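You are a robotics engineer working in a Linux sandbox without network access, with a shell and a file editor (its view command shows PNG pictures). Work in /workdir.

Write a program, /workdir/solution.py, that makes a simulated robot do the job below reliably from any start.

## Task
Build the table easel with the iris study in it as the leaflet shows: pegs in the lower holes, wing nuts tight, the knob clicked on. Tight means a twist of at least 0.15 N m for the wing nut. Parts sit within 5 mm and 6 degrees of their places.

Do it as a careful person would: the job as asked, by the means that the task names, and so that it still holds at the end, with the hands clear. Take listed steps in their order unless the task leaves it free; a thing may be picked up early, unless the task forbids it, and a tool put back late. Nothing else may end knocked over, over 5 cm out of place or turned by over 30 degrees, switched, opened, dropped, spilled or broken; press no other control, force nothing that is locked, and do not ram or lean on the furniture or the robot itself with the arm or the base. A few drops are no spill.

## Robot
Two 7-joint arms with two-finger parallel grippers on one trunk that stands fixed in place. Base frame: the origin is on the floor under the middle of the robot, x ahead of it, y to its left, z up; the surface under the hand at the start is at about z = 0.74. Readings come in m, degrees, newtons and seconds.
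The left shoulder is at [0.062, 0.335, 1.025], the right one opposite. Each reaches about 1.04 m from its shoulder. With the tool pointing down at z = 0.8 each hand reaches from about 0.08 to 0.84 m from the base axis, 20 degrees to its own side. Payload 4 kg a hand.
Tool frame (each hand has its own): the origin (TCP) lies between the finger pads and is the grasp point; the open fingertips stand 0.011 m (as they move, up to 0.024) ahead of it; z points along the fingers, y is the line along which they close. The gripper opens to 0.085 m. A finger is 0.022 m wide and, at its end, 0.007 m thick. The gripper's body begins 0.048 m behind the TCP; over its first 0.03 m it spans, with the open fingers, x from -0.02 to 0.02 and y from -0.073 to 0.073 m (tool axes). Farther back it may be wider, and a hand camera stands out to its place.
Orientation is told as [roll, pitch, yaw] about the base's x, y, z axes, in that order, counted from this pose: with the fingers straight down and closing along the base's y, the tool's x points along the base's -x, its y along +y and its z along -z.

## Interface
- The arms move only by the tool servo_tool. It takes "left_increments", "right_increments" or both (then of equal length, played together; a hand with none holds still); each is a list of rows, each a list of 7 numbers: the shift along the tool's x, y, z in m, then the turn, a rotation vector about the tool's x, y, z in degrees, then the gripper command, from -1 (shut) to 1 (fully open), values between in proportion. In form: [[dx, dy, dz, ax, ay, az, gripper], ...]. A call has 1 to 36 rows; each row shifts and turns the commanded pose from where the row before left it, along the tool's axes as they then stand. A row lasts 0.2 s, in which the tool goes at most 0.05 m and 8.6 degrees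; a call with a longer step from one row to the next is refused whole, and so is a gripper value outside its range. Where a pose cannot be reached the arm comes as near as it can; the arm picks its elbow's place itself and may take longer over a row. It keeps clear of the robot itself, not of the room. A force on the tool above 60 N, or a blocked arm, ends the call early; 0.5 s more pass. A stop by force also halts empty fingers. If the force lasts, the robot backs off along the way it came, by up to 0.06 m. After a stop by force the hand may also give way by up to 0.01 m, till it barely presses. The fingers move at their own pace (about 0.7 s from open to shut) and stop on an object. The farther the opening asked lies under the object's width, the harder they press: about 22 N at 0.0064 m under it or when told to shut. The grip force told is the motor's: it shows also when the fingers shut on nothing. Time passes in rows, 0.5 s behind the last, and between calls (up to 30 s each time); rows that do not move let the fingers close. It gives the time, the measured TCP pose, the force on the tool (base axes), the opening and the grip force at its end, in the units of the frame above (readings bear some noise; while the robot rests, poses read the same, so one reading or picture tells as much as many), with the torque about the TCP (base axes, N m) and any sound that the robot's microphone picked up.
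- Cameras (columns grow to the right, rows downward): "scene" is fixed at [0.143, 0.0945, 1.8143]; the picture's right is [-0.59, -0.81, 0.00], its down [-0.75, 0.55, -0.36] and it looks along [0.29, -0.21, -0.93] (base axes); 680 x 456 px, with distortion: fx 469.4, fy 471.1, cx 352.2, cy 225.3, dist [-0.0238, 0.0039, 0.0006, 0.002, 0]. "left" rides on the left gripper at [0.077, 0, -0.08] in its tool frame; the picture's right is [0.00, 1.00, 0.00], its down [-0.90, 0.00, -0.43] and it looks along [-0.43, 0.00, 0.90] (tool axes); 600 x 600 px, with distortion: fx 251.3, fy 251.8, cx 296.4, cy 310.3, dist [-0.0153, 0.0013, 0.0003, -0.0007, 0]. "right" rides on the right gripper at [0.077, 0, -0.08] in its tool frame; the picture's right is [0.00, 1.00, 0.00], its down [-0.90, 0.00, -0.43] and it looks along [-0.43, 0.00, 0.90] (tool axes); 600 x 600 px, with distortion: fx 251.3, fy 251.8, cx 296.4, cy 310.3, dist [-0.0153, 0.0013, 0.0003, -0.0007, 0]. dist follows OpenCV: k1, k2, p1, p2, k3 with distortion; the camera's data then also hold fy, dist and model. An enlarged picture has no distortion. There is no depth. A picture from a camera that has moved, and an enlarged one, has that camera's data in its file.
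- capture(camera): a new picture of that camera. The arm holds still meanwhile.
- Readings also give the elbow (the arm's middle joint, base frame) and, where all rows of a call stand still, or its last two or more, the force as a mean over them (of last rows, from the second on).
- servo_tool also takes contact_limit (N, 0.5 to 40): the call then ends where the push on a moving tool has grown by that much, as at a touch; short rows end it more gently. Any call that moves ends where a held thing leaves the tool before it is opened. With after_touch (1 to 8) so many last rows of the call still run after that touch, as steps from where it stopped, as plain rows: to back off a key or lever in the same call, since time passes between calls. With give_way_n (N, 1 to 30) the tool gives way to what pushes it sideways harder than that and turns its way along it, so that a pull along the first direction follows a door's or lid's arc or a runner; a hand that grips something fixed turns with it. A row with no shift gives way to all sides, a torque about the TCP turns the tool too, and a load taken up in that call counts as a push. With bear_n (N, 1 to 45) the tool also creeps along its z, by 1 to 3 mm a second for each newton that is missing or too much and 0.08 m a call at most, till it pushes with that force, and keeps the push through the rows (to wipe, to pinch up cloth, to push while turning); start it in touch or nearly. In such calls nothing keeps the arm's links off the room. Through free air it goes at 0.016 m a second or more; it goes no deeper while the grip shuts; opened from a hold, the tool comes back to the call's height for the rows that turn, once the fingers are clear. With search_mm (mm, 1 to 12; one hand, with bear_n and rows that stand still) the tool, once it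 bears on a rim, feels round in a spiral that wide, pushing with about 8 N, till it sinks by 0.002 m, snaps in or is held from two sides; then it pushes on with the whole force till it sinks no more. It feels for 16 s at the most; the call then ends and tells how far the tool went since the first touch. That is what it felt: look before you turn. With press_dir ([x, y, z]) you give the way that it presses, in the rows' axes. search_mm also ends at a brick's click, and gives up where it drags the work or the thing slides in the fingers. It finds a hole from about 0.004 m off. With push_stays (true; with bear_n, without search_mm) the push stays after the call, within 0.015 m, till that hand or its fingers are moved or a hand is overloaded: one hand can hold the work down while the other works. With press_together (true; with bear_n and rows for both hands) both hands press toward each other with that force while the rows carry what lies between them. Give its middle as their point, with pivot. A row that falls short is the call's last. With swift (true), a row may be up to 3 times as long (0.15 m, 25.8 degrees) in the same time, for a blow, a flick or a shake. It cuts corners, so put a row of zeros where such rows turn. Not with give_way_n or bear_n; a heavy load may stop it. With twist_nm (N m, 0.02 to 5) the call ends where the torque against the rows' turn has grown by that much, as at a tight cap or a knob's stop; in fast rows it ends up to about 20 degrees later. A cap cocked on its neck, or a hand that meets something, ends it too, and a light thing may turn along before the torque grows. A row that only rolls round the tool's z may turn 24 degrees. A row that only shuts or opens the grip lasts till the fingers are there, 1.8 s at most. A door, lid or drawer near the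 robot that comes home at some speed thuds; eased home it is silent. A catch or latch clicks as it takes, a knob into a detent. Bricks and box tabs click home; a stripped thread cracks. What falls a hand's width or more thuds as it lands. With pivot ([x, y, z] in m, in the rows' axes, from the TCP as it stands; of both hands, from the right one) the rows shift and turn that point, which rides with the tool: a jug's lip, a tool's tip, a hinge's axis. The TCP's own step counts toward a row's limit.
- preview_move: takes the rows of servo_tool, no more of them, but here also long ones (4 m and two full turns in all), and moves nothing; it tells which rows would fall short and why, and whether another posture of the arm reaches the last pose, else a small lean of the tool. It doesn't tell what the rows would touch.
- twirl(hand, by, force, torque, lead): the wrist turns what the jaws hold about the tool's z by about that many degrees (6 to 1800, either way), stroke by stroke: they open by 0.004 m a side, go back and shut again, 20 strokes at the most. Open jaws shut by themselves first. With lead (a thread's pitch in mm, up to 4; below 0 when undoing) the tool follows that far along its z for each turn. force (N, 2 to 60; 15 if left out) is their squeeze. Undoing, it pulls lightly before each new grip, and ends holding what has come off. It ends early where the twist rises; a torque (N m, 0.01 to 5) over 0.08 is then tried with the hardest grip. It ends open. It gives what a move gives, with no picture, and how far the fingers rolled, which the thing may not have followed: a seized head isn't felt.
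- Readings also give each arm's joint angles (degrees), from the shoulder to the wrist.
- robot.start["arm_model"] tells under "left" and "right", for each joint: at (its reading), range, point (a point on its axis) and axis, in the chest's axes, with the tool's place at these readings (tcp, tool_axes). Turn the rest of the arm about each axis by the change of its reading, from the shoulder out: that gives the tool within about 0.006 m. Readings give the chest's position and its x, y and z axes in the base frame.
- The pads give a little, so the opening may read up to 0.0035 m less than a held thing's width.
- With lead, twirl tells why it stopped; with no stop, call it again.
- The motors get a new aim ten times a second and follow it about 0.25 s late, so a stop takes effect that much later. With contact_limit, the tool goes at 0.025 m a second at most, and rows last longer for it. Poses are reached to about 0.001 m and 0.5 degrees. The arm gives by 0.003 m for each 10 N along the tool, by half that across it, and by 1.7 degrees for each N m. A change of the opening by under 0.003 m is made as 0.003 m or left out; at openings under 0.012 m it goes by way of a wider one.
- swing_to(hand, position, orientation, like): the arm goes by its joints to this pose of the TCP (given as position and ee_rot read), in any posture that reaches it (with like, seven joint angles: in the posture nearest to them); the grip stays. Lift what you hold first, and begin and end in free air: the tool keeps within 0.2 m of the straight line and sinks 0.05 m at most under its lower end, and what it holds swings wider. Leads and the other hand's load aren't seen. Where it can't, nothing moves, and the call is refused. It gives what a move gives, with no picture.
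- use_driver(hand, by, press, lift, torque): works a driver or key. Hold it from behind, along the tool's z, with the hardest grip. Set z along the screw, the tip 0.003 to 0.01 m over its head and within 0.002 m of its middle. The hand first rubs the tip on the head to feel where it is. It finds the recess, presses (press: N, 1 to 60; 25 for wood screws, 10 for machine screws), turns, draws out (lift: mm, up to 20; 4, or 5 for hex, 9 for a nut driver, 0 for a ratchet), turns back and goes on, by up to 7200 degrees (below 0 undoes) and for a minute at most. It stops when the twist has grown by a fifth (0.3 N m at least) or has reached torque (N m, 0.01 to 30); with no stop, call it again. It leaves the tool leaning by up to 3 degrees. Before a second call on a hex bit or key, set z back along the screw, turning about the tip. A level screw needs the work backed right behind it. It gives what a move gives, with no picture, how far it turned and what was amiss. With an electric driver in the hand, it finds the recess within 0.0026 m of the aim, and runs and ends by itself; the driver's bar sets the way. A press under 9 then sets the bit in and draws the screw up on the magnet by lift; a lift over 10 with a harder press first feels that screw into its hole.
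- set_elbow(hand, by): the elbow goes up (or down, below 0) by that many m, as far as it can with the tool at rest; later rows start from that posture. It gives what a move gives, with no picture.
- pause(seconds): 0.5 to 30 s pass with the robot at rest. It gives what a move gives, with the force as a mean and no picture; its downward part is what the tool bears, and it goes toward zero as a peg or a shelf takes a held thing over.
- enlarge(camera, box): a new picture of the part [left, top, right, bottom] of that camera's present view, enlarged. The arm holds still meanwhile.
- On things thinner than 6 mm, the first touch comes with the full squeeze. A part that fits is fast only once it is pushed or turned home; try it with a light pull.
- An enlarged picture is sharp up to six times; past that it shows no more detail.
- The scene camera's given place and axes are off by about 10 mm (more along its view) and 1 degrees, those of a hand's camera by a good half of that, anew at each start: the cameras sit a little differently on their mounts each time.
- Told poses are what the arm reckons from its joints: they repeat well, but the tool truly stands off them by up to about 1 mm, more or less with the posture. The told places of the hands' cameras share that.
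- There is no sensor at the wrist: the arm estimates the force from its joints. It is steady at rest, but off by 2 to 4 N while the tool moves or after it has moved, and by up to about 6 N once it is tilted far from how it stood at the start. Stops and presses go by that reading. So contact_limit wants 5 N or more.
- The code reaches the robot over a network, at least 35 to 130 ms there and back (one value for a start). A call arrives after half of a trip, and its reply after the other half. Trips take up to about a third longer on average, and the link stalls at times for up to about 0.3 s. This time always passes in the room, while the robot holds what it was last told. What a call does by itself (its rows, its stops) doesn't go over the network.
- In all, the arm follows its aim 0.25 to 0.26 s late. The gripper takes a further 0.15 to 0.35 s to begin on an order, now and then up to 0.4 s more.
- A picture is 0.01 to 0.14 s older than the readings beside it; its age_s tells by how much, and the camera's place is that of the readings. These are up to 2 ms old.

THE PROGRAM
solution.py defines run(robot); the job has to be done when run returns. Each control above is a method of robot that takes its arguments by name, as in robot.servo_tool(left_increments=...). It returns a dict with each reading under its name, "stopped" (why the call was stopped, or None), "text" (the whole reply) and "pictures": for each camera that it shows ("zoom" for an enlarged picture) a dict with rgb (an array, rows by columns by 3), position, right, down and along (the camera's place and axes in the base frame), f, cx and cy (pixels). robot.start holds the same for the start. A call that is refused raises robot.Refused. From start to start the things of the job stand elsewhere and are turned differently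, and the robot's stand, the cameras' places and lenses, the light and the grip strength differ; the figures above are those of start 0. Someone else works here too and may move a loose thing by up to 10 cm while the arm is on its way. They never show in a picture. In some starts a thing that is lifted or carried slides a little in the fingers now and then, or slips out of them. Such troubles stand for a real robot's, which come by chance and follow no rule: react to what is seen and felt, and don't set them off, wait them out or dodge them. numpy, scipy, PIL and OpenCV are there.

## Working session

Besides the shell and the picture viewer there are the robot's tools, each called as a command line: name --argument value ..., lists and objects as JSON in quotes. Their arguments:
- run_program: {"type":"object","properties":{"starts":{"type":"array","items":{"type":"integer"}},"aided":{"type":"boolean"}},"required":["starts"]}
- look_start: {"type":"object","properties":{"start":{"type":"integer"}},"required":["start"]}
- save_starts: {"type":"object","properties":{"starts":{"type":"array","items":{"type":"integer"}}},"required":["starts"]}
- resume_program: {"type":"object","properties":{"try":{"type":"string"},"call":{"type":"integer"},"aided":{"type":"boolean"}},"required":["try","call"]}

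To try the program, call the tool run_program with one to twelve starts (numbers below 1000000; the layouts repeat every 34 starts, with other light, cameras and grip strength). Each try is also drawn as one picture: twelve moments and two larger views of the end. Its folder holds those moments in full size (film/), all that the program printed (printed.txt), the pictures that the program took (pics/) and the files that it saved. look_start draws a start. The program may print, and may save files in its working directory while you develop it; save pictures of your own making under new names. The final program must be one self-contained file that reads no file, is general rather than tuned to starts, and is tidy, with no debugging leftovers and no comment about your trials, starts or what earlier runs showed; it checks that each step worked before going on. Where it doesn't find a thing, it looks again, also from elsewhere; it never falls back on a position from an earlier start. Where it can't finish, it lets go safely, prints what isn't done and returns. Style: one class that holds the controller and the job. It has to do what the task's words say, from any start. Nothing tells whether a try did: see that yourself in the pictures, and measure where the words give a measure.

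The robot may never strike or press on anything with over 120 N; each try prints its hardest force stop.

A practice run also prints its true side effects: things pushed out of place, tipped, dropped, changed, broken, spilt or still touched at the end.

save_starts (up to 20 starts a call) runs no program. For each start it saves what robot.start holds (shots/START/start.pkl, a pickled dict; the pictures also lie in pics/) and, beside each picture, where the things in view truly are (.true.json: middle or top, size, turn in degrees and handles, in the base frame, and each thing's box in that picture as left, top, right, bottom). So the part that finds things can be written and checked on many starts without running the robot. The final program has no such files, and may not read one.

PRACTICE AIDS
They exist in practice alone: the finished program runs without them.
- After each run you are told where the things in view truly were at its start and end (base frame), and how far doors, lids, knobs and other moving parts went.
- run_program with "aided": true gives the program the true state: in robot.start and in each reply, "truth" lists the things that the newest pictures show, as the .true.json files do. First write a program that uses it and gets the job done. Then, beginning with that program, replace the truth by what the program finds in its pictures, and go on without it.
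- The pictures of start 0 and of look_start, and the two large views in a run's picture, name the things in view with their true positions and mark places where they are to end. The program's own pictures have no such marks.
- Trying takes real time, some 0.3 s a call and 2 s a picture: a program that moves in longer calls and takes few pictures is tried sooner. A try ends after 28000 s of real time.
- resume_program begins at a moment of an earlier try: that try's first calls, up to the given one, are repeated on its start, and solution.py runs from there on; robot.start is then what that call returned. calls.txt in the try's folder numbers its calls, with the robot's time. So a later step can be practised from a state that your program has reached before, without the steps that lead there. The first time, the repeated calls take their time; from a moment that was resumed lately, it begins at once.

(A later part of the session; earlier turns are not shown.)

```bash
cd /workdir; grep -n "knob" runs/056_start106/printed.txt | grep -v "verify" | cut -c1-200 | tail -110; grep -n "'knob'" src/d_parts.py
```

```text
20:[73 #23]   detect scene 0.72 [('knob', [0.581, 0.257, 0.748])] cpu 1.97
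455:[1313 #718] PLAN 15 knob left stage 3.21 w 22 (0.569,0.244,0.763) tilt 60 dir 48 camup 0.9 | (0.585,0.274,0.768) tilt 30 dir -110 camup -0.5 cpu 0.68
457:[1322 #721]   look knob mark 0.71 True share 0.75 scores [22, -14, -2, 7, 7] up [ 0.  0. -1.] moved [-0.84  0.1 ] 2.24 true 
460:[1339 #733]   look knob mark 0.79 True share 0.65 scores [2, -24, 19, 19, -15] up [0. 1. 0.] moved [-3.89 -1.17] 0.82 true 
461:[1339 #733] PLAN 15 knob left seat 1.18 w 22 (0.572,0.253,0.764) tilt 60 dir 69 camup 0.9 | (0.632,-0.137,1.014) tilt 30 dir -60 camup -0.5 cpu 0.21
462:[1344 #735]   look knob mark 0.68 True share 0.7 scores [16, 1, 12, 14, 14] up [0. 1. 0.] moved [-0.43  0.  ] 2.22 true 
472:[1368 #751]   drive knob offset [0. 0.] is [-0.57 -0.15] aim-tool [0.45 0.21] true 
478:[1375 #757]   drive knob offset [-0.4  0. ] is [-0.32  0.12] aim-tool [-0.01 -0.06] true 
484:[1381 #763]   drive knob offset [-0.7  0. ] is [-0.8  -0.65] aim-tool [0.06 0.23] true 
490:[1388 #769]   drive knob offset [-0.8 -0.1] is [-1.14  0.07] aim-tool [0.24 0.01] true 
496:[1394 #775]   drive knob offset [1.2 0.1] is [0.99 0.05] aim-tool [0.13 0.05] true 
502:[1400 #781]   drive knob offset [-0.7 -0.4] is [-0.59 -0.73] aim-tool [-0.09  0.24] true 
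508:[1406 #787]   drive knob offset [-1.3  0.1] is [-1.33  0.48] aim-tool [ 0.07 -0.19] true 
514:[1412 #793]   drive knob offset [-0.1 -0.8] is [-0.05 -0.28] aim-tool [-0.01 -0.43] true 
520:[1418 #799]   drive knob offset [-1.3 -0.4] is [-1.75 -0.31] aim-tool [ 0.34 -0.07] true 
526:With 15 parts in place: the knob does not go into its seat.
528:[1436 #812]   look knob mark 0.65 True share 0.65 scores [13, 15, 11, 12, 13] up [0. 1. 0.] moved [-0.46 -0.51] 0.46 true 
542:[1483 #831] PLAN 15 knob right seat 3.05 w 22 (0.572,0.253,0.764) tilt 60 dir 72 camup 0.9 | (0.634,-0.137,1.013) tilt 30 dir -60 camup -0.5 cpu 0.19
544:[1500 #835]   look knob mark 0.71 True share 0.75 scores [18, 19, 17, -7, 12] up [0. 1. 0.] moved [2.46 0.76] 0.07 true 
553:[1524 #850]   drive knob offset [0. 0.] is [0.21 0.19] aim-tool [-0.15 -0.11] true 
559:[1530 #856]   drive knob offset [-0.2  0. ] is [ 0.38 -0.12] aim-tool [-0.39  0.15] true 
565:[1536 #862]   drive knob offset [-0.7  0. ] is [-0.72 -0.02] aim-tool [-0.   -0.01] true 
571:[1542 #868]   drive knob offset [-0.9  0. ] is [-0.63 -0.26] aim-tool [-0.18  0.27] true 
577:[1548 #874]   drive knob offset [-0.7 -0.4] is [-0.78 -1.1 ] aim-tool [-0.06  0.46] true 
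583:[1554 #880]   drive knob offset [ 0.4 -0.7] is [ 0.6 -1. ] aim-tool [-0.2   0.17] true 
589:[1560 #886]   drive knob offset [0.8 0.7] is [1.13 1.01] aim-tool [-0.16 -0.26] true 
595:[1567 #892]   drive knob offset [-1.2  0.4] is [-0.82  0.27] aim-tool [-0.29 -0.08] true 
601:[1573 #898]   drive knob offset [-0.1 -0.7] is [-0.34 -0.93] aim-tool [0.15 0.26] true 
607:With 15 parts in place: the knob does not go into its seat.
609:[1590 #911]   look knob mark 0.69 True share 0.72 scores [17, 6, 17, 16, 14] up [0. 1. 0.] moved [-0.09 -0.07] 0.51 true 
623:[1651 #933] PLAN 15 knob left seat 5.37 w 22 (0.574,0.254,0.764) tilt 60 dir 71 camup 0.9 | (0.634,-0.137,1.013) tilt 30 dir -61 camup -0.5 cpu 0.16
625:[1667 #937]   look knob mark 0.71 True share 0.74 scores [11, 4, 10, 18, 3] up [-0.  1.  0.] moved [ 1.97 -0.34] 0.51 true 
634:[1690 #952]   drive knob offset [0. 0.] is [0.14 0.11] aim-tool [-0.15  0.04] true 
640:[1696 #958]   drive knob offset [-0.4  0. ] is [-0.8   0.13] aim-tool [ 0.21 -0.03] true 
646:[1703 #964]   drive knob offset [-0.6  0.1] is [-0.38 -0.1 ] aim-tool [-0.18  0.07] true 
652:[1709 #970]   drive knob offset [0.4 0.5] is [0.73 0.25] aim-tool [-0.24  0.19] true 
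658:[1715 #976]   drive knob offset [-0.8 -0.4] is [-1.3  -0.61] aim-tool [0.28 0.17] true 
664:[1721 #982]   drive knob offset [ 1.3  -0.11] is [ 1.13 -0.59] aim-tool [0.12 0.27] true 
670:[1727 #988]   drive knob offset [-1.3   0.01] is [-1.91  0.08] aim-tool [ 0.39 -0.03] true 
676:[1734 #994]   drive knob offset [0.2 0.6] is [0.05 0.59] aim-tool [ 0.11 -0.05] true 
682:[1740 #1000]   drive knob offset [-0.81 -0.69] is [-0.66 -0.67] aim-tool [-0.16  0.1 ] true 
688:With 15 parts in place: the knob does not go into its seat.
690:[1756 #1013]   look knob mark 0.73 True share 0.78 scores [20, -6, 1, 20, 12] up [0. 1. 0.] moved [-0.82 -0.69] 0.14 true 
703:[1803 #1032] PLAN 15 knob right seat 7.11 w 22 (0.571,0.253,0.764) tilt 60 dir 72 camup 0.9 | (0.635,-0.137,1.013) tilt 30 dir -60 camup -0.5 cpu 0.16
704:[1816 #1035]   look knob mark 0.71 True share 0.75 scores [19, 11, -3, -6, 12] up [0. 1. 0.] moved [ 1.95 -1.23] 0.16 true 
715:[1843 #1052]   drive knob offset [0. 0.] is [ 0.   -0.27] aim-tool [0.03 0.09] true 
721:[1849 #1058]   drive knob offset [-0.4  0. ] is [-0.52 -0.41] aim-tool [-0.06  0.33] true 
727:[1855 #1064]   drive knob offset [-0.7  0. ] is [-0.56 -0.2 ] aim-tool [ 0.01 -0.02] true 
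733:[1861 #1070]   drive knob offset [-0.8  0.2] is [-0.95  0.05] aim-tool [0.14 0.18] true 
739:[1867 #1076]   drive knob offset [-1.   -0.09] is [-0.83 -0.01] aim-tool [-0.07 -0.12] true 
745:[1873 #1082]   drive knob offset [ 1.2  -0.11] is [ 1.11 -0.44] aim-tool [-0.08  0.18] true 
751:[1879 #1088]   drive knob offset [-0.9  -0.49] is [-0.95 -0.63] aim-tool [0.14 0.07] true 
757:[1886 #1094]   drive knob offset [ 0.7 -0.7] is [ 1.07 -0.87] aim-tool [-0.23  0.21] true 
763:[1892 #1100]   drive knob offset [-0.  -0.9] is [-0.5  -1.01] aim-tool [0.28 0.05] true 
769:With 15 parts in place: the knob does not go into its seat.
773:[1914 #1115]   look knob mark 0.64 True share 0.62 scores [12, 0, -2, 1, 0] up [0. 1. 0.] moved [-0.36 -1.51] 0.7 true 
787:[1975 #1137] PLAN 15 knob left seat 9.38 w 22 (0.572,0.251,0.764) tilt 60 dir 71 camup 0.9 | (0.635,-0.137,1.013) tilt 30 dir -60 camup -0.5 cpu 0.16
789:[1992 #1141]   look knob mark 0.68 True share 0.7 scores [16, -2, 10, 17, 10] up [0. 1. 0.] moved [-2.31 -0.52] 0.64 true 
798:[2016 #1156]   drive knob offset [0. 0.] is [0.24 0.27] aim-tool [-0.17 -0.29] true 
804:[2022 #1162]   drive knob offset [-0.5  0. ] is [-0.81 -0.17] aim-tool [ 0.09 -0.02] true 
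810:[2028 #1168]   drive knob offset [-0.6 -0.1] is [-0.7   0.03] aim-tool [-0.04 -0.1 ] true 
816:[2034 #1174]   drive knob offset [-0.7 -0.2] is [-0.73 -0.11] aim-tool [0.02 0.04] true 
822:[2041 #1180]   drive knob offset [-1.   0.1] is [-0.98 -0.22] aim-tool [0.   0.19] true 
828:[2047 #1186]   drive knob offset [ 1.2 -0.1] is [1.11 0.22] aim-tool [-0.02 -0.21] true 
834:[2053 #1192]   drive knob offset [-1.    0.11] is [-0.88  0.13] aim-tool [-0.09  0.01] true 
840:[2060 #1198]   drive knob offset [1.2  0.39] is [1.28 0.49] aim-tool [-0.05 -0.13] true 
846:[2066 #1204]   drive knob offset [-1.1   0.51] is [-1.06  0.39] aim-tool [-0.05  0.03] true 
852:With 15 parts in place: the knob does not go into its seat.
854:[2082 #1217]   look knob mark 0.72 True share 0.76 scores [19, -5, -3, 21, 16] up [0. 1. 0.] moved [-0.95 -1.02] 1.2 true 
867:[2131 #1236] PLAN 15 knob right seat 11.18 w 22 (0.569,0.249,0.764) tilt 60 dir 70 camup 0.9 | (0.636,-0.137,1.013) tilt 30 dir -61 camup -0.5 cpu 0.17
868:[2146 #1239]   look knob mark 0.7 True share 0.74 scores [18, 15, 1, -1, 19] up [0. 1. 0.] moved [ 1.8 -1.1] 0.57 true 
876:[2170 #1254]   drive knob offset [0. 0.] is [0.04 0.14] aim-tool [ 0.03 -0.12] true 
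882:[2176 #1260]   drive knob offset [-0.4  0.1] is [-0.22 -0.42] aim-tool [-0.1   0.32] true 
888:[2182 #1266]   drive knob offset [-0.8  0.1] is [-0.57 -0.34] aim-tool [-0.17  0.19] true 
894:[2188 #1272]   drive knob offset [0.8 0.2] is [1.28 0.71] aim-tool [-0.33 -0.38] true 
900:[2194 #1278]   drive knob offset [-0.9 -0.1] is [-1.3   0.01] aim-tool [ 0.22 -0.1 ] true 
906:[2200 #1284]   drive knob offset [0.7 0.2] is [ 0.81 -0.2 ] aim-tool [0.02 0.08] true 
912:[2206 #1290]   drive knob offset [ 1.1 -0.2] is [ 0.93 -0.35] aim-tool [ 0.07 -0.02] true 
918:[2212 #1296]   drive knob offset [-0.9 -0.5] is [-1.04 -0.53] aim-tool [0.12 0.01] true 
924:[2218 #1302]   drive knob offset [0.2 0.3] is [ 0.26 -0.17] aim-tool [-0.08  0.19] true 
930:With 15 parts in place: the knob does not go into its seat.
932:[2235 #1315]   look knob mark 0.71 True share 0.75 scores [14, 4, -1, 4, 19] up [0. 1. 0.] moved [-0.82  2.24] 0.14 true 
946:[2297 #1337] PLAN 15 knob left seat 13.39 w 22 (0.571,0.247,0.764) tilt 60 dir 71 camup 0.9 | (0.636,-0.136,1.013) tilt 30 dir -61 camup -0.5 cpu 0.17
949:[2318 #1343]   look knob mark 0.67 True share 0.69 scores [15, -5, 11, 13, -6] up [0. 1. 0.] moved [-2.54  0.45] 0.06 true 
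958:[2342 #1358]   drive knob offset [0. 0.] is [0.03 0.05] aim-tool [0. 0.] true 
964:[2348 #1364]   drive knob offset [0. 0.] is [-0.16  0.28] aim-tool [ 0.13 -0.3 ] true 
970:[2355 #1370]   drive knob offset [-0.2  0. ] is [0.23 0.3 ] aim-tool [-0.3  -0.11] true 
976:[2361 #1376]   drive knob offset [-0.6  0. ] is [-0.5   0.13] aim-tool [-0.   -0.05] true 
982:[2367 #1382]   drive knob offset [ 0.6 -0.4] is [ 0.03 -0.37] aim-tool [ 0.32 -0.04] true 
988:[2373 #1388]   drive knob offset [-1.  -0.1] is [-1.08 -0.41] aim-tool [-0.06  0.16] true 
994:[2379 #1394]   drive knob offset [ 0.1 -0.6] is [ 0.52 -0.39] aim-tool [-0.29 -0.26] true 
1000:[2386 #1400]   drive knob offset [-1.2  -0.09] is [-0.74 -0.22] aim-tool [-0.3   0.07] true 
1006:[2392 #1406]   drive knob offset [-1.3   0.31] is [-1.59  0.34] aim-tool [0.19 0.01] true 
1012:With 15 parts in place: the knob does not go into its seat.
1016:[2404 #1415]   LOSE knob feel_load
1017:With 15 parts in place: the knob slipped out of the fingers.
1031:[2456 #1437]   detect right 0.72 [('knob', [0.559, 0.231, 0.748])] cpu 0.68
1032:[2456 #1437] PLAN 15 knob left stage 3.72 w 22 (0.549,0.245,0.763) tilt 60 dir -55 camup 0.9 | (0.565,0.254,0.768) tilt 30 dir -110 camup -0.5 cpu 0.65
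1036:[2483 #1445]   look knob mark 0.0 False share 0.0 scores [-16, -12, -11, -12, -12] up [ 0.  0. -1.] moved [0. 0.] 0.0 true 
1037:[2483 #1445]   LOSE knob disbelieve
1038:With 15 parts in place: the knob is not where it was.
1044:[2502 #1453]   detect scene 0.72 [('knob', [0.564, 0.246, 0.748])] cpu 1.26
1045:[2502 #1453] PLAN 15 knob right seat 1.92 w 22 (0.562,0.238,0.767) tilt 15 dir 74 camup 0.3 | (0.637,-0.151,1.022) tilt 15 dir 29 camup 0.3 cpu 0.08
1046:[2509 #1455]   look knob mark 0.73 True share 0.71 scores [8, 14, -4, 17, -3] up [0. 0. 1.] moved [-2.92 -0.5 ] 0.91 true 
1054:[2531 #1470]   drive knob offset [0. 0.] is [0.26 0.11] aim-tool [-0.19 -0.08] true 
1060:[2537 #1475]   seated True knob [47.    0.87] [-0.73  1.53  0.94] [ 0.46 -0.06 -0.17] true 
1062:[2538 #1477]   above knob [64.    0.88] 258.39 [-0.08  0.31  1.45  3.17] true 
1072:[2556 #1491]   above knob [63.    0.86] 257.73 [ 0.14  0.17 -0.66 19.  ] true 
74:    'knob': kind(shape(rods=[(0, 0, 0, 13, 11)], extra=[block(8, 8, (0, 16))],
89:KINDS['knob'].layings.append((KINDS['knob'].rests[2], about((0, -0.011, 0.013), turn('x', 18))))
196:       step('knob', (0, 0, 256), [(12, (0, 0, 265))], [(0, 0, 15), (0, 0, 35)])])
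206:        'knob': (1.5, 1.5, 1, 0, 0, 0)}
```

```bash
cd /workdir; sed -n 1,130p src/d_parts.py
```

```text
# ---------------------------------------------------------------- the parts

def pair(make):
    """What make gives for the left and for the right side, in one list."""
    return [thing for side in (-1, 1) for thing in make(side)]


def bores(radius, height):
    return pair(lambda s: ring((70 * s, 0, 0), 2, radius, -1, True) + ring((70 * s, 0, height), 2, radius, 1, True))


def slot(floor=-1):
    return block(25, 11, (floor, 60))


def kind(form, tone, rests, grips, turns=1, heavy=False):
    """A kind of part.

    rests names the axes that may point up as it lies loose, the usual one first. grips lists the
    closing axis and the block between the pads, with 'round' where they touch it along a line only.
    Turned about its z by a turns-th of a circle, it is the same.
    """
    ups = {'z': np.eye(4), '-z': turn('x', 180), 'y': turn('x', 90), '-y': turn('x', -90),
           'x': turn('y', -90), '-x': turn('y', 90)}
    lying = []
    for name in rests.split():
        outline = apply(ups[name], corners(form.bounds))
        lying.append(shift(*-outline.mean(0)[:2], -outline[:, 2].min()) @ ups[name])
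    return Record(form=form, tone=tone, rests=lying, layings=[(rest, np.eye(4)) for rest in lying], grips=grips,
                  heavy=heavy, grasps=None,
                  small=np.ptp(form.bounds, axis=1).max() < 0.04,
                  alike=np.array([turn('z', 360 * i / turns) for i in range(turns)]))


WING = [(6.5, 1.65), (11.9, 4.1), (16.8, 12.9), (15.9, 17.8), (11.3, 17.8), (6.2, 10.1)]
KINDS = {
    'sole': kind(shape([block(210, 50, (0, 28))],
                       [slot(8)] + pair(lambda s: [block((70 * s - 15.5, 70 * s + 15.5), 60, (12, 40))])),
                 'dark', 'z -z y', [('y', block(100, 50, (0, 28))), ('z', block(100, 50, (0, 28)))], 2, heavy=True),
    'foot': kind(shape([block(30, (-85, 75), (0, 20)), block(30, 72, (0, 52))],
                       [block(40, 51, (-1, 12)), block(19, 19, (-1, 60))], [(0, -66, 20, 32.5, 4)],
                       ring((0, -66, 33.5), 2, 3.3, 1) + ring((0, -66, 20), 2, 4, 1, convex=False), fillet=0.6),
                 'light', 'z x -x -z', [('x', block(30, 72, (12, 52))), ('y', block(30, 72, (20, 52)))]),
    'upright': kind(shape([block(18, 18, (0, 178))], [], [(0, 0, 178, 201, 3)],
                          pair(lambda s: ring((0, 9 * s, 58), 1, 4.4, s, True) + ring((0, 9 * s, 86), 1, 4.4, s, True))
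                          + ring((0, 0, 201), 2, 2, 1), fillet=0.3),
                    'light', '-y x', [('x', block(18, 18, (0, 178))), ('y', block(18, 18, (0, 178)))], 2),
    'peg': kind(shape(rods=[(0, 0, 0, 19, 7), (0, 0, -16, 0, 4)], extra=[block(4, 4, (-17, 20))],
                      lines=ring((0, 0, 0), 2, 7, -1) + ring((0, 0, 20), 2, 6, 1) + ring((0, 0, -17), 2, 3, -1)),
                'dark', 'y -z', [('x', block(14, 14, (0, 19)), 'round')], 12),
    'trough': kind(shape([block(176, 34, (0, 16))], [block(116, 24, (5, 30))], lines=bores(4.6, 16), fillet=0.3),
                   'light', 'z -z y', [('y', block(176, 34, (0, 16))), ('z', block(176, 34, (0, 16)))], 2),
    'ledge': kind(shape([block(190, (-40, 18), (0, 16))], [slot(), block(108, (-28, -14.4), (5, 30))]
                        + pair(lambda s: [block((70 * s - 9.5, 70 * s + 9.5), 19, 60)]), fillet=0.3),
                  'light', 'z -z y -y', [('y', block(190, (-40, 18), (0, 16))), ('z', block(190, (-40, 18), (0, 16)))]),
    'rail': kind(shape([block(176, 28.5, (0, 12))], [slot()], lines=bores(3.87, 12), fillet=0.3),
                 'light', 'z y', [('y', block(176, 28.5, (0, 12))), ('z', block(176, 28.5, (0, 12)))], 2),
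    'nut': kind(shape(rods=[(0, 0, 0, 9.15, 6.5)],
                      extra=pair(lambda s: [block(sorted((6.5 * s, 12.8 * s)), 2.5, (3, 12)),
                                            block(sorted((10.2 * s, 16.9 * s)), 2.5, (9, 17.8))]),
                      lines=ring((0, 0, 0), 2, 6.5, -1) + ring((0, 0, 9.15), 2, 6.5, 1)
                      + pair(lambda s: plate([(s * x, z) for x, z in WING][::s], 2.5))),
                'brass', 'y z', [], 2),
    'mast': kind(shape([block(24, 10, (0, 248))], [], [(0, 0, 248, 257, 3)], ring((0, 0, 257), 2, 2.5, 1), fillet=0.7),
                 'light', 'x y', [('y', block(24, 10, (0, 248))), ('x', block(24, 10, (0, 248)))], 2),
    'study': kind(shape([block(100, 12, (0, 147))], fillet=0.3),
                  'paper', 'z -y y x -x', [('y', block(100, 12, (121, 147)))]),
    'clamp': kind(shape([block(52, (-35, 12), (0, 18))], [block(25.5, 11.5, 60), block(60, (-28.6, -13.5), (-1, 5))],
                        fillet=0.7),
                  'light', 'z -z y -y x -x', [('x', block(52, (-35, 12), (0, 18))), ('y', block(52, (-35, 12), (0, 18))),
                                              ('z', block(52, (-35, 12), (0, 18)))]),
    'knob': kind(shape(rods=[(0, 0, 0, 13, 11)], extra=[block(8, 8, (0, 16))],
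                       lines=ring((0, 0, 0), 2, 11, -1), contours=ring((0, 0, 13), 2, 11, 1)),
                 'dark', 'z -z y', [('x', block(22, 22, (0, 13)), 'round')], 12),
}
FINGER_ROOM = 0.007
WEAK = 3.5

# Let go on its side, a wing nut may tip onto its wings. From a lean it rights itself on its base.
NUT_PITCH = 31
KINDS['nut'].rests.append(KINDS['nut'].rests[0] @ about((0, -0.0065, 0.00915), turn('x', NUT_PITCH)))
KINDS['nut'].layings = [(KINDS['nut'].rests[1], about((0, -0.0065 * side, 0), turn('x', 32 * side)))
                        for side in (0, 1, -1)] + KINDS['nut'].layings[:1]

# A round part that stands on its wrong end is let go at a lean, so that it falls on its side.
KINDS['peg'].layings.append((KINDS['peg'].rests[0], about((0, -0.007, 0.019), turn('x', 30))))
KINDS['knob'].layings.append((KINDS['knob'].rests[2], about((0, -0.011, 0.013), turn('x', 18))))


def block_pinches(sort):
    """Yields the pinches of a part's grips: the pose of the fingertips' middle, the width and the cost."""
    for name, box, *touch in sort.grips:
        closing = 'xyz'.index(name)
        short, long = sorted({0, 1, 2} - {closing}, key=lambda a: box[a, 1] - box[a, 0])
        if touch:
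            short, long = 1 - closing, 2
        size = box[:, 1] - box[:, 0]
        spots = np.tile(box.mean(1), (int(size[long] / 0.002) + 1, 1 if touch else int(size[short] / 0.002) + 1, 1))
        spots[..., long] += np.linspace(-0.48, 0.48, spots.shape[0])[:, None] * size[long]
        spots[..., short] += 0 if touch else np.linspace(-0.45, 0.45, spots.shape[1]) * size[short]
        spots = spots.reshape(-1, 3)
        full = min(len(spots), 11 if touch else 110)
        pace, brim = np.clip(size[long] / 8, 0.0015, 0.012), 0.003 if touch else 1e-9
        for angle in np.radians(np.arange(0, 360, 15)):
            z = np.cos(angle) * np.eye(3)[long] + np.sin(angle) * np.eye(3)[short]
            rotation = np.stack([np.cross(np.eye(3)[closing], z), np.eye(3)[closing], z], 1)
            depths = [np.sign(z[short]) * (size[short] / 2 - spare - 0.011 * abs(z[long]))
                      for spare in (0.0022, 0.006, 0.013, 0.022)] if abs(z[short]) > 0.01 else [0.0]
            for depth, along in itertools.product(depths, np.arange(-size[long] / 2 - 0.006, size[long] / 2 + 0.01, pace)):
                tip = box.mean(1) + depth * np.eye(3)[short] + along * np.eye(3)[long]
                seen = (spots - tip) @ rotation
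                held = np.clip(np.min([0.011 - np.abs(seen[:, 0]), -seen[:, 2], seen[:, 2] + 0.034], 0) / brim, 0, 1)
                if held.sum() >= (3.5 if touch else 0.45 * min(full, 60)):
                    lever = np.linalg.norm(np.delete(held @ spots / held.sum() - sort.form.middle, closing))
                    yield (frame(rotation, tip), size[closing],
                           2 * (1 - min(held.sum() / full, 1)) + (lever / (0.012 if sort.heavy else 0.09)) ** 2)


def corner_pinches(mouth, gap):
    """Yields the leaning pinches that dip a corner of the pads into a gap, with its mouth's y along the closing."""
    for lean in np.radians([30, 45, 60, -30, -45, -60]):
        depth = min((gap - 0.0032) * abs(np.sin(2 * lean)) / 2, 0.0058)
        yield (mouth @ shift(-depth / np.tan(2 * lean), 0, -depth) @ turn('y', -np.degrees(lean))
               @ shift(0.011 * np.sign(lean)) @ frame(FINGERS_DOWN))


def wall_pinches(x, y, z, gap, width):
    """Yields the pinches, lengthwise, from a gap in a part's top; they serve where a plain one is out of reach."""
```

```bash
cd /workdir; cat src/r_survey.py
```

```text
    # ------------------------------------------------------------ surveying the room

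    def resting_place(self, hand):
        """A pose and posture beside the trunk in which the arm hides little of the table from the scene camera."""
        side, choices = np.sign(hand.arm.shoulder[1]), []
        watched = apply(inverse(self.scene.pose), plane_grid(self.middle, 0.45, 0.03))
        for angle in (15, 40, 65, 90):
            place = hand.arm.shoulder + apply(turn('z', side * angle), (0.33, 0, 0.09))
            poses = np.array([pose_from_reading(place, (0, 0, side * (angle + yaw))) for yaw in (-30, 10, 50, 90)])
            joints = postures(hand.arm, poses)
            cost = strain(hand.arm, joints) + np.abs(np.nan_to_num(joints) - self.joints(hand)).max(2) / 300
            for i, k in zip(*np.unravel_index(np.argsort(cost, None)[:4], cost.shape)):
                if np.isfinite(cost[i, k]):
                    mask = silhouette(self.scene, as_blockers(self.arm_boxes(hand, joints[i, k]), 0.0))
                    hides = np.nanmean(look_up(self.scene, mask, watched))
                    choices.append(Record(pose=poses[i], joints=joints[i, k],
                                          cost=cost[i, k] + 12 * hides + abs(angle - 30) / 150))
        return min(choices, key=lambda choice: choice.cost)

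    def park(self, hand):
        if apart(self.tool(hand), hand.rest.pose)[0] > 0.02:
            self.travel(hand, hand.rest.pose, hand.rest.joints)

    def bring(self, hand, pose, joints):
        """Takes a hand to a pose over the table, with the other one out of the way."""
        self.park(self.other(hand))
        self.travel(hand, pose, joints)

    def read_room(self, view):
        """Finds the table's edges and the leaflet in a view; tells whether they showed well."""
        corner, lengths = table_corner(view, self.middle, np.arange(-60, 91))
        spots = plane_grid(self.middle, 0.7, 0.01).reshape(-1, 3)
        local = apply(inverse(corner), spots)
        yaws = heading(corner[:3, 0]) - 90 + np.arange(-36, 37, 2.0)
        paper = tone_map(view, 'paper')
        board, score = best_places(view, (paper - np.nanpercentile(paper, 30)) / 0.25, board_outline(),
                                   spots[(local[:, 0] > 0.25) & (local[:, 1] < -0.1)], yaws, 1)[0]
        depth = apply(inverse(corner), board[:3, 3])[0] + 0.19
        self.table = Record(pose=corner, depth=depth)
        self.fixtures['leaflet'] = np.concatenate([placed(block(440, (-8, 30), (-10, 310))[None], board @ BOARD_LEAN)[0],
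                                                   placed(block(440, (60, 260), (0, 100))[None], board)[0]])
        self.fixtures['wall'] = placed(block((0, 500), 3000, (-700, 1500))[None], corner @ shift(depth))[0]
        return min(lengths[0] / 0.25, lengths[1] / 0.1, score / 0.5) > 0.88 ** (self.spent[0] - 1)

    def stuff(self, view, tone, without=None):
        """The map of a view that shows where there is such stuff, with the things that are known blanked out."""
        if tone not in view.maps:
            view.maps[tone] = foreground(view, tone, as_blockers(self.fixtures['leaflet'], -0.005), self.height)
        covered = silhouette(view, as_blockers(self.fixtures.get('rack', ()), -0.002))
        for part in self.parts:
            if part is not without and part.pose is not None:
                if view.maps.get(id(part), [None])[0] is not part.pose:
                    view.maps[id(part)] = part.pose, silhouette(view, [(part.sort.form.solids, part.pose, -0.001)])
                covered |= view.maps[id(part)][1]
        return np.where(covered, np.nan, view.maps[tone])

    def cues(self, view, sort, pose, without=None):
        """What a part in this pose can be told by in a view: each is a map of the view and the probes to try on it."""
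        cues = [(self.stuff(view, sort.tone, without), outline_of(sort, pose))]
        return cues + [(violet(view), blossom_outline(pose))] if sort is KINDS['study'] else cues

    def guesses(self, view, name, rests):
        """Yields the poses in which the outline of a kind of part, lying in one of these ways, shows on the table."""
        sort, points = KINDS[name], plane_grid(self.middle, 0.75, 0.003)
        for rest in rests:
            rest = moved(rest, RACK_FLOOR * UP) if name == 'study' and rest[2, 2] > 0.9 else rest
            for pattern, (stuff, outline) in enumerate(self.cues(view, sort, rest)):
                tops = apply(inverse(view.pose), points + outline.points[:, :2, 2].max() * UP)
                spots = points[ndimage.binary_dilation(look_up(view, stuff, tops) > 0.4, iterations=4)]
                spots = spots[self.within(spots) > 0]
                pace = np.clip(np.degrees(0.007 / np.ptp(outline.points[..., :2], axis=(0, 1)).max()), 2, 15)
                yaws = np.arange(0, 360 if sort.small or pattern else 180, pace)
                for place, score in best_places(view, stuff, outline, spots, yaws, 6) if len(spots) else ():
                    if score > 0.35:
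                        yield place @ rest
                        yield flipped(sort, place @ rest)

    def rated(self, name, pose, views, sag=0.0, without=None):
        """A part fitted to the views from this pose on, with a mark up to 1 for how well it shows in the best two."""
        sort = KINDS[name]
        guess = Record(name=name, sort=sort, pose=pose)
        spread = (3, 3, sag, 0, 0, min(0.4 / np.ptp(sort.form.bounds, axis=1).max(), 12))
        rolls, propped = bool(name == 'nut' and abs(pose[2, 2]) < 0.2), is_propped(sort, pose)
        groups = [([guess], shift(*self.centre(guess)), spread)] + [([guess], pose, (0, 0, 0, 0, 0, 15))] * rolls
        if propped:
            groups = [([guess], pose @ shift(*sort.form.middle), (3, 3, 3, *0.2 / levers(sort.form)))]
        result = self.adjust(views, groups, 0.005, without=without)
        guess.pose, marks = result.poses[id(guess)], []
        for view, (count, share) in zip(views, result.support):
            cues = [stands_out(view, *cue) for cue in self.cues(view, sort, guess.pose, without)]
            contrast, sight = max(cues, key=np.prod)
            if count > 8 and sight > 0.45:
                marks.append(0.6 * share + 0.4 * contrast - 0.3 * max(0.8 - sight, 0))
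        guess.mark, guess.sighted = float(np.mean(sorted(marks)[-2:] or [0])), bool(marks)
        guess.share, guess.score = result.share, result.score
        guess.rolled = rolls and abs(guess.pose[2, 0]) > 0.15
        guess.pose = unrolled(guess.pose, pose) if rolls else guess.pose
        sight = self.centre(guess) - views[0].pose[:3, 3]
        guess.pose = moved(guess.pose, sight * (pose[2, 3] - guess.pose[2, 3]) / sight[2] * (not propped))
        return guess

    def likeliest(self, part, views, sag=0.0):
        """Of the ways in which a part may lie within its outline, the one that the views bear out best."""
        first = self.rated(part.name, part.pose, views, sag, part)
        starts = [moved(part.pose, offset) for offset in np.array([(1, 0, 0), (0, 1, 0), (-1, 0, 0), (0, -1, 0)]) * 0.004]
        starts += [first.pose @ turn('z', angle) for angle in (-10, 10, -20, 20) if part.name == 'nut' and part.pose[2, 2] > 0.9]
        for start in starts if first.share < 0.8 else ():
            other = self.rated(part.name, start, views, sag, part)
            first = other if other.score > first.score + 2 + 0.1 * abs(first.score) else first
        guesses = [first] + [self.rated(part.name, pose, views, sag, part) for pose in lookalikes(part.sort, first.pose)[1:]]
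        for guess in guesses:
            if part.name == 'study':
                guess.score = 10 * sum(painted(view, guess.pose) for view in views)
            elif part.name in ('upright', 'mast'):
                guess.score += 20 * sum((pinned if part.name == 'mast' else bored)(view, guess.pose) for view in views)
            elif guess.pose[2, :3] @ part.sort.rests[0][2, :3] < -0.9:
                guess.score -= 0.2 * abs(guess.score)
            guess.expected = guess is first
        return max(guesses, key=lambda guess: guess.score + guess.expected * (3 + 0.1 * abs(guess.score)))

    def detect(self, view, views, least, any_way=False, sag=0.0):
        """Looks in a view for the parts that are missing, the large ones first, and takes those that the views bear out."""
        for small in (False, True):
            names = {part.name for part in self.missing() if part.sort.small == small}
            found = [self.rated(name, pose, [view], sag) for name in sorted(names)
                     for pose in self.guesses(view, name, KINDS[name].rests[:None if any_way else 1])]
            found = [self.rated(guess.name, guess.pose, views, sag) for guess in found if guess.mark > least - 0.12]
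            for guess, (name, place) in itertools.product(found, self.mirages):
                guess.mark -= 0.1 * (guess.name == name and np.linalg.norm(self.centre(guess) - place) < 0.008)
            for guess in sorted(found, key=lambda guess: -guess.mark):
                part = next((part for part in self.missing() if part.name == guess.name), None)
                hull = placed(guess.sort.form.hull, guess.pose)
                met = [each for each in self.parts
                       if each.pose is not None and clearance(hull, hull_at(each.sort, each.pose))[0] < -0.003]
                if (part and guess.mark > least and clearance(hull, self.fixtures['leaflet'])[0] > -0.003
                        and all(any_way and each.sort.small > small and self.number(each) >= self.done for each in met)):
                    for each in met:
                        self.lose(each)
                    part.pose, part.last, part.rolled = guess.pose, None, guess.rolled
                    part.pose = self.likeliest(part, views, sag).pose
                    if part.name == 'study' and part.pose[2, 2] > 0.9:
                        self.fixtures['rack'] = placed(RACK[None], part.pose)[0]

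    def find_room(self):
        """Looks till the table's edges and the leaflet show well, and returns the view that shows them."""
        for hand in (None, None, *self.hands):
            spot = hand and self.viewpoint([hand], self.middle, 0.5, (20, 40), self.obstacles(), slant_cost)
            if spot:
                self.bring(hand, spot.pose, spot.joints)
            view = self.picture(hand)
            if self.read_room(view):
                return view
        raise Trouble('the table and the leaflet cannot be made out')

    def sight_in(self, overview, tiles, views):
        """Finds the parts and how the cameras sit on their mounts, each from the other, till the views agree."""
        for view in views:
            if sum(not part.sort.small for part in self.loose()) < 4:
                self.detect(view, [view], 0.7, sag=8)
        for _ in range(3):
            if sum(not part.sort.small for part in self.loose()) < 3:
                break
            self.calibrate(views + tiles, True)
            for part in self.loose():
                self.lose(part)
            self.fixtures.pop('rack', None)
            overview.pose = overview.told @ (overview.hand.mount if overview.hand else self.scene_mount)
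            self.read_room(overview)
            for least, view in itertools.product((0.75, 0.65), tiles + views):
                self.detect(view, views + tiles, least)
            if self.calibrate(views + tiles, False) > 0.82 * 0.97 ** (self.spent[0] - 1):
                return
        self.scene_mount = np.eye(4)
        for hand in self.hands:
            hand.mount = np.eye(4)
        for part in self.loose():
            self.lose(part)
        raise Trouble('the views of the parts do not agree')

    def survey(self):
        """Finds the table, the leaflet and the parts, and how the cameras sit on their mounts."""
        self.fixtures['unseen'] = placed(block((250, 1500), 3000, (0, 940))[None], np.eye(4))[0]
        for hand in self.hands:
            hand.rest = self.resting_place(hand)
        for hand in self.hands:
            self.park(hand)
        overview = self.find_room()
        self.fixtures['unseen'] = placed(block((250, 1500), 3000, (0, 880))[None], np.eye(4))[0]
        tiles = [self.picture(None, apply(self.table.pose @ shift(0.22, y), corners(block(480, 420, (0, 50)))))
                 for y in (-0.17, -0.42, -0.67)]
        views = []
        for hand in self.hands:
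            out = (self.middle - hand.arm.shoulder) * (1, 1, 0)
            point = self.middle - unit(out) * max(np.linalg.norm(out) - 0.58, 0)
            views += self.look_around([hand], point, 0.33, ((0, 20), (0, 20), (40,)))
        self.sight_in(overview, tiles, views)
        self.search()
        del self.fixtures['unseen']

    def outlooks(self, near):
        """Yields views from one place after another, first of the table round a point and then of all the rest."""
        for hand in self.hands:
            if apart(self.tool(hand), hand.rest.pose)[0] > 0.02:
                yield self.picture(hand)
        for hand in self.hands:
            self.park(hand)
        yield self.picture(None, near + corners(block(400, 400, (0, 50))))
        yield from self.look_around(self.hands, near, 0.3, ((0, 20), (20, 40)))
        points = apply(self.table.pose, [(x, y, 0) for x in (0.12, 0.36) for y in np.arange(-0.12, -1.0, -0.22)])
        points = sorted(points, key=lambda point: np.linalg.norm(point - near))
        for hand in self.hands:
            self.park(hand)
        for point in points:
            yield self.picture(None, point + corners(block(340, 340, (0, 50))))
        for point in points:
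            yield from self.look_around(self.hands, point, 0.3)

    def climb(self, part, pose, views, tries=0):
        """A missing part's best fit to the views from this pose on, and from so many poses round it."""
        form = part.sort.form
        best = self.rated(part.name, self.likeliest(Record(name=part.name, sort=part.sort, pose=pose), views).pose, views)
        for start in range(tries):
            if best.share < 0.85:
                jolt = about(form.middle, nudge(self.random.normal(0, 0.004, 6) / (1, 1, 1, *levers(form))))
                guess = self.rated(part.name, (pose if start % 3 else best.pose) @ jolt, views)
                best = max(best, guess, key=lambda guess: guess.score)
        return best

    def find_propped(self, part, views):
        """Finds a large part that may lie on others or lean against them: near its pose, or by stuff that is unexplained."""
        sort, poses, part.pose = part.sort, [part.pose], None
        stuffs = [np.where(self.within(on_plane(view, np.indices(view.size).T, self.height)) > 0.004,
                           self.stuff(view, sort.tone), np.nan) for view in views]
        poses += [covering(sort.form, views, stuffs, self.height, self.random) for _ in range(3)]
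        guesses = [self.climb(part, pose, views, tries) for pose, tries in zip(poses, (120, 20, 20, 20)) if pose is not None]
        if guesses:
            pose = max(guesses, key=lambda guess: guess.score).pose
            propped, flat = (self.climb(part, each, views) for each in (pose, laid_flat(sort, pose, self.height)))
            best = flat if flat.share > propped.share - 0.05 else propped
            if best.score > 20 and best.share > (0.62 if best.mark > 0.62 else 0.75):
                part.pose, part.last = best.pose, None

    def search(self):
        """Looks for the missing parts, in whatever way they may lie."""
        near = next((part.last for part in self.missing() if part.last is not None), self.middle)
        views = []
        for view in self.outlooks(np.array([*near[:2], self.height])) if self.missing() else ():
            views = [view, *views[:3]]
            fallen = [part for part in self.missing() if not part.sort.small and 'unseen' not in self.fixtures]
            self.detect(view, views, 0.72 if len(views) < 4 else 0.66, any_way=True)
            for part in fallen:
                if (view.hand and len(views) == 4 if part.pose is None
                        else part.name != 'study' and self.rated(part.name, part.pose, views, without=part).share < 0.8):
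                    self.find_propped(part, views)
            if not self.missing():
                break
        for part in self.missing():
            part.last, self.mirages = None, []
        self.ghosts = []

    def is_elsewhere(self, view, part):
        """Whether a view shows a double of a large part close to its place."""
        sort = part.sort
        rest = max(sort.rests, key=lambda rest: rest[2, :3] @ part.pose[2, :3])
        doubles = (self.rated(part.name, pose, [view]) for pose in self.guesses(view, part.name, [rest] * (not sort.small))
                   if np.linalg.norm(apply(pose, sort.form.middle) - self.centre(part)) < 0.13)
        return any(double.mark > 0.65 and clearance(placed(sort.form.hull, double.pose), self.obstacles())[0] > -0.003
                   for double in doubles)

    def neighbours(self, part, pose, reach):
        """The other loose parts that lie within reach of a part in this pose."""
        return [each for each in self.loose() if each is not part and each.name != 'study'
                and clearance(hull_at(each.sort, each.pose)[None], hull_at(part.sort, pose), reach)[0] < reach]

    def verify(self, view, parts, least):
        """Makes sure that a view shows the loose parts that it should, and measures those seen from close by."""
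        for part in parts:
            guess = self.rated(part.name, part.pose, [view], without=part)
            if guess.mark < least if guess.sighted else self.is_elsewhere(view, part):
                self.lose(part)
            elif view.hand and (guess.mark > 0.65 or not guess.sighted and guess.share > 0.7):
                part.pose = guess.pose
        gone = next((part for part in parts if part.pose is None), None)
        if gone:
            raise Trouble(f'the {gone.name} is not where it was')

    def look_over(self, hand, part):
        """Measures a lying part and its neighbours from close by; tells whether it lies the way it was thought to."""
        view = self.picture(hand, apply(part.pose, corners(part.sort.form.bounds + (-0.025, 0.025))))
        near, guess = self.neighbours(part, part.pose, 0.04), self.likeliest(part, [view])
        if (guess.mark if guess.sighted else guess.share) < 0.5:
            self.disbelieve(part)
            raise Trouble(f'the {part.name} is not where it was')
        expected, part.pose, part.rolled = guess.expected and guess.rolled <= part.rolled, guess.pose, guess.rolled
        self.verify(view, near, 0.35)
        return expected

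    def glance(self):
        """Makes sure with the scene camera that nobody has moved a loose part."""
        parts = self.loose()
        points = np.concatenate([apply(part.pose, corners(part.sort.form.bounds)) for part in parts])
        self.verify(self.picture(None, points), parts, 0.3)
```

```bash
cd /workdir; cat dev/picmap.py | head -30; python3 dev/picmap.py runs/056_start103 830 875; python3 dev/picmap.py runs/056_start106 718 752; ls runs/056_start103 | tail -40 | tr '\n' ' '; for s in 1 4; do python3 - <<EOF
import json,glob
for f in sorted(glob.glob('/workdir/shots/$s/pics/*scene*.true.json')):
    d=json.load(open(f))
    items=d if isinstance(d,list) else d.get('things',d)
    for t in items:
        if 'knob' in json.dumps(t): print(t)
EOF
done
```

```text
import sys,glob,re
run=sys.argv[1]; lo,hi=int(sys.argv[2]),int(sys.argv[3])
calls=[l.split() for l in open(f'/workdir/runs/{run}/calls.txt') if l[0].isdigit()]
shots=[c for c in calls if c[3] in('enlarge','capture')]
pics=sorted((f for f in glob.glob(f'/workdir/runs/{run}/pics/*.png') if not f.split('/')[-1].startswith('000_')),key=lambda f:int(re.search(r'pics/(\d+)',f)[1]))
print(len(shots),len(pics),file=sys.stderr)
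for c,p in zip(shots,pics):
    if lo<=int(c[0])<=hi: print(p,end=' '); print(c,p[-14:],file=sys.stderr)
state1056.pkl state1095.pkl state147.pkl state19.pkl state207.pkl state230.pkl state262.pkl state28.pkl state291.pkl state333.pkl state382.pkl state410.pkl state452.pkl state462.pkl state47.pkl state479.pkl state508.pkl state525.pkl state554.pkl state601.pkl state607.pkl state613.pkl state616.pkl state632.pkl state663.pkl state71.pkl state711.pkl state718.pkl state724.pkl state773.pkl state804.pkl state829.pkl state846.pkl state87.pkl state89.pkl state940.pkl state946.pkl state952.pkl state992.pkl state998.pkl {'name': 'mast knob', 'centre': [0.294, -0.016, 0.748], 'size': [0.022, 0.022, 0.016], 'yaw': 111.0, 'tilt': 0, 'foot_top_z': [0.74, 0.756], 'box': [253, 307, 263, 317]}
{'name': 'mast knob', 'centre': [0.58, 0.259, 0.748], 'size': [0.022, 0.022, 0.016], 'yaw': -154.0, 'tilt': 0, 'foot_top_z': [0.74, 0.756], 'box': [294, 100, 306, 114]}Traceback (most recent call last):
  File "/workdir/dev/picmap.py", line 3, in <module>
    calls=[l.split() for l in open(f'/workdir/runs/{run}/calls.txt') if l[0].isdigit()]
                              ~~~~^^^^^^^^^^^^^^^^^^^^^^^^^^^^^^^^^^
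FileNotFoundError: [Errno 2] No such file or directory: '/workdir/runs/runs/056_start103/calls.txt'
Traceback (most recent call last):
  File "/workdir/dev/picmap.py", line 3, in <module>
    calls=[l.split() for l in open(f'/workdir/runs/{run}/calls.txt') if l[0].isdigit()]
                              ~~~~^^^^^^^^^^^^^^^^^^^^^^^^^^^^^^^^^^
FileNotFoundError: [Errno 2] No such file or directory: '/workdir/runs/runs/056_start106/calls.txt'
```

```bash
cd /workdir; python3 dev/picmap.py 056_start103 830 875; echo; python3 dev/picmap.py 056_start106 718 752; echo; ls runs/056_start103/*.jpg | tail -60 | tr '\n' ' ' | sed 's#runs/056_start103/##g'; grep -n "def lookalikes" -A22 src/e_find.py; grep -n "def flipped" -A12 src/e_find.py;  grep -n "def pinned" -B1 -A32 src/e_find.py
```

```text
/workdir/runs/056_start103/pics/891_zoom.png /workdir/runs/056_start103/pics/892_zoom.png /workdir/runs/056_start103/pics/898_zoom.png /workdir/runs/056_start103/pics/903_zoom.png /workdir/runs/056_start103/pics/912_zoom.png /workdir/runs/056_start103/pics/913_zoom.png /workdir/runs/056_start103/pics/921_zoom.png /workdir/runs/056_start103/pics/924_zoom.png /workdir/runs/056_start103/pics/926_zoom.png /workdir/runs/056_start103/pics/933_zoom.png 
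/workdir/runs/056_start106/pics/771_zoom.png /workdir/runs/056_start106/pics/774_zoom.png /workdir/runs/056_start106/pics/775_zoom.png /workdir/runs/056_start106/pics/781_zoom.png /workdir/runs/056_start106/pics/786_zoom.png /workdir/runs/056_start106/pics/788_zoom.png /workdir/runs/056_start106/pics/789_zoom.png /workdir/runs/056_start106/pics/797_zoom.png /workdir/runs/056_start106/pics/800_zoom.png /workdir/runs/056_start106/pics/802_zoom.png 
f0773_seated_mast1.jpg f0776_look_study.jpg f0783_easel.jpg f0783_hold_study.jpg f0789_meas_study.jpg f0789_meas_study1.jpg f0793_meas_study.jpg f0793_meas_study1.jpg f0800_meas_study.jpg f0800_meas_study1.jpg f0804_seated_study.jpg f0804_seated_study1.jpg f0807_look_clamp.jpg f0815_easel.jpg f0815_hold_clamp.jpg f0818_meas_clamp.jpg f0820_meas_clamp.jpg f0826_meas_clamp.jpg f0829_seated_clamp.jpg f0834_look_knob.jpg f0841_hold_knob.jpg f0846_look_knob.jpg f0854_look_knob.jpg f0863_easel.jpg f0863_hold_knob.jpg f0866_meas_knob.jpg f0868_meas_knob.jpg f0875_meas_knob.jpg f0881_meas_knob.jpg f0887_meas_knob.jpg f0893_meas_knob.jpg f0899_meas_knob.jpg f0905_meas_knob.jpg f0911_meas_knob.jpg f0917_meas_knob.jpg f0923_meas_knob.jpg f0940_easel.jpg f0940_easel1.jpg f0940_seated_clamp.jpg f0940_seated_clamp1.jpg f0942_easel.jpg f0946_easel.jpg f0948_easel.jpg f0952_easel.jpg f0992_easel.jpg f0992_easel1.jpg f0992_seated_clamp.jpg f0992_seated_clamp1.jpg f0994_easel.jpg f0998_easel.jpg f1000_easel.jpg f1004_easel.jpg f1044_easel.jpg f1044_easel1.jpg f1044_seated_clamp.jpg f1044_seated_clamp1.jpg f1046_easel.jpg f1050_easel.jpg f1052_easel.jpg f1056_easel.jpg 111:def lookalikes(sort, pose):
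112-    """The pose of a lying part, and the others with much the same outline: rolled, turned over or end for end."""
113-    rests, poses = sorted(sort.rests, key=lambda rest: -rest[2, :3] @ pose[2, :3]), []
114-    for rest in rests:
115-        facing = rest[2, :3] @ rests[0][2, :3]
116-        others = [rest] * bool(facing > 0.75) if sort.small else [rest, flipped(sort, rest)] * bool(abs(facing) > 0.75)
117-        for each in (pose @ inverse(rests[0]) @ other for other in others):
118-            if all(apart(each @ alike, known)[1] > 10 for known in poses for alike in sort.alike):
119-                poses.append(each)
120-    angles = [90] if sort is KINDS['upright'] else range(30, 180, 30) if sort is KINDS['nut'] and pose[2, 2] > 0.9 else []
121-    return poses + [each @ turn('z', angle) for each in poses for angle in angles]
122-
123-
124-def bored(view, pose):
125-    """Counts the holes that a view shows on an upright where this pose has them, less the places that belie it."""
126-    verdict, light = 0.0, np.where(silhouette(view, view.blockers), np.nan, cv2.blur(view.image[..., 0], (3, 3)))
127-    for angle in range(0, 360, 90):
128-        face = inverse(view.pose) @ pose @ turn('z', angle) @ shift(0, 0.009)
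129-        line = look_up(view, light, apply(face, np.outer(np.arange(178) * MM, UP)))
130-        for middle in (58, 86) if -unit(face[:3, 3] + 0.07 * face[:3, 2]) @ face[:3, 1] > 0.45 else ():
131-            around = line[middle - 13:middle + 14]
132-            if np.isfinite(around).all():
133-                dark = around[8:-8].min() < 0.6 * min(np.median(around[:5]), np.median(around[-5:]))
94:def flipped(sort, pose):
95-    """The pose of a lying part, turned end for end within its outline."""
96-    points = apply(inverse(pose), outline_of(sort, pose).points).reshape(-1, 3)
97-    return about(apply(pose, (points.min(0) + points.max(0)) / 2), turn('z', 180)) @ pose
98-
99-
100-def laid_flat(sort, pose, floor):
101-    """The pose nearest to this one in which a part rests on the floor."""
102-    rest = max(sort.rests, key=lambda rest: rest[2, :3] @ pose[2, :3])
103-    place = pose @ inverse(rest)
104-    return shift(*apply(pose, sort.form.middle)[:2], floor) @ turn('z', heading(place[:3, 0] + np.cross(place[:3, 1], UP))) @ rest
105-
106-
137-
138:def pinned(view, pose):
139-    """Up to 1 for each end of a mast in this pose where a view shows its pin or none as it should, down to -1 where not."""
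140-    to_camera, verdict = inverse(view.pose) @ pose, 0.0
141-    eye, body = inverse(to_camera)[:3, 3], KINDS['mast'].form.solids[:1]
142-    tones = np.log(cv2.GaussianBlur(view.image.astype(np.float32), (0, 0), 0.6) + 20)
143-    tones[silhouette(view, view.blockers)] = np.nan
144-    across = np.add.outer((-1.5, 0, 1.5), np.linspace(-4.4, 4.4, 11)) * MM
145-    for sign, end in ((1, body[0, 2, 1]), (-1, body[0, 2, 0])):
146-        axis = np.outer(end + sign * np.arange(2, 9) * MM, UP)
147-        axis = axis[~hidden(axis - sign * MM * UP, eye, body, 0.0)]
148-        points = axis + across[..., None, None] * unit(np.cross(UP, eye - axis))
149-        rows = np.stack([look_up(view, tones[..., k], apply(to_camera, points)) for k in (0, 2)])
150-        inner, beside = rows[:, :, 2:-2], rows[:, :, [0, -1]]
151-        excess = np.maximum(inner.max(2) - beside.max(2), beside.min(2) - inner.min(2)).max(0)
152-        verdict += sign * np.nansum(np.clip(excess / 0.18 - 1, -1, 1), 1).max() / 7
153-    return verdict
154-
155-
156-def painted(view, pose):
157-    """Above 0 if the view shows the irises on the front of the study or none on its back; below 0 the other way round."""
158-    facing = unit(apply(inverse(pose), view.pose[:3, 3]) - BLOSSOMS.mean(0))[1]
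159-    contrast, sight = stands_out(view, violet(view), blossom_outline(pose @ turn('z', 180 * (facing > 0))))
160-    return -facing * np.clip(contrast / 0.2 - 1, -0.5, 1) if abs(facing) > 0.15 and sight > 0.7 else 0.0
161-
162-
163-def board_outline():
164-    """The probes round the leaflet."""
165-    points, sides = [], []
166-    for side, out in enumerate(np.array([(0, 0, -1), (-1, 0, 0), (1, 0, 0), (0, 0, 1)])):
167-        for share in (np.arange(9) * 0.618 + 0.5) % 1 * 1.8 - 0.9:
168-            rim = BOARD.middle + (out + share * out[::-1]) * np.ptp(BOARD.bounds, axis=1) / 2
169-            points.append(apply(BOARD_LEAN, rim + np.array([[-0.012], [-0.012], [0.014], [0.014]]) * out))
170-            sides.append(side)364 364
['831', '1453.5', 's', 'enlarge'] s/891_zoom.png
['832', '1453.9', 's', 'enlarge'] s/892_zoom.png
['838', '1468.0', 's', 'enlarge'] s/898_zoom.png
['843', '1475.7', 's', 'enlarge'] s/903_zoom.png
['851', '1498.8', 's', 'enlarge'] s/912_zoom.png
['852', '1499.0', 's', 'enlarge'] s/913_zoom.png
['860', '1518.0', 's', 'enlarge'] s/921_zoom.png
['863', '1521.5', 's', 'enlarge'] s/924_zoom.png
['865', '1522.6', 's', 'enlarge'] s/926_zoom.png
['872', '1530.0', 's', 'enlarge'] s/933_zoom.png
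391 391
['718', '1313.0', 's', 'enlarge'] s/771_zoom.png
['721', '1321.8', 's', 'enlarge'] s/774_zoom.png
['722', '1322.0', 's', 'enlarge'] s/775_zoom.png
['728', '1331.7', 's', 'enlarge'] s/781_zoom.png
['733', '1338.8', 's', 'enlarge'] s/786_zoom.png
['735', '1343.8', 's', 'enlarge'] s/788_zoom.png
['736', '1344.0', 's', 'enlarge'] s/789_zoom.png
['743', '1357.0', 's', 'enlarge'] s/797_zoom.png
['746', '1363.3', 's', 'enlarge'] s/800_zoom.png
['748', '1364.5', 's', 'enlarge'] s/802_zoom.png
```

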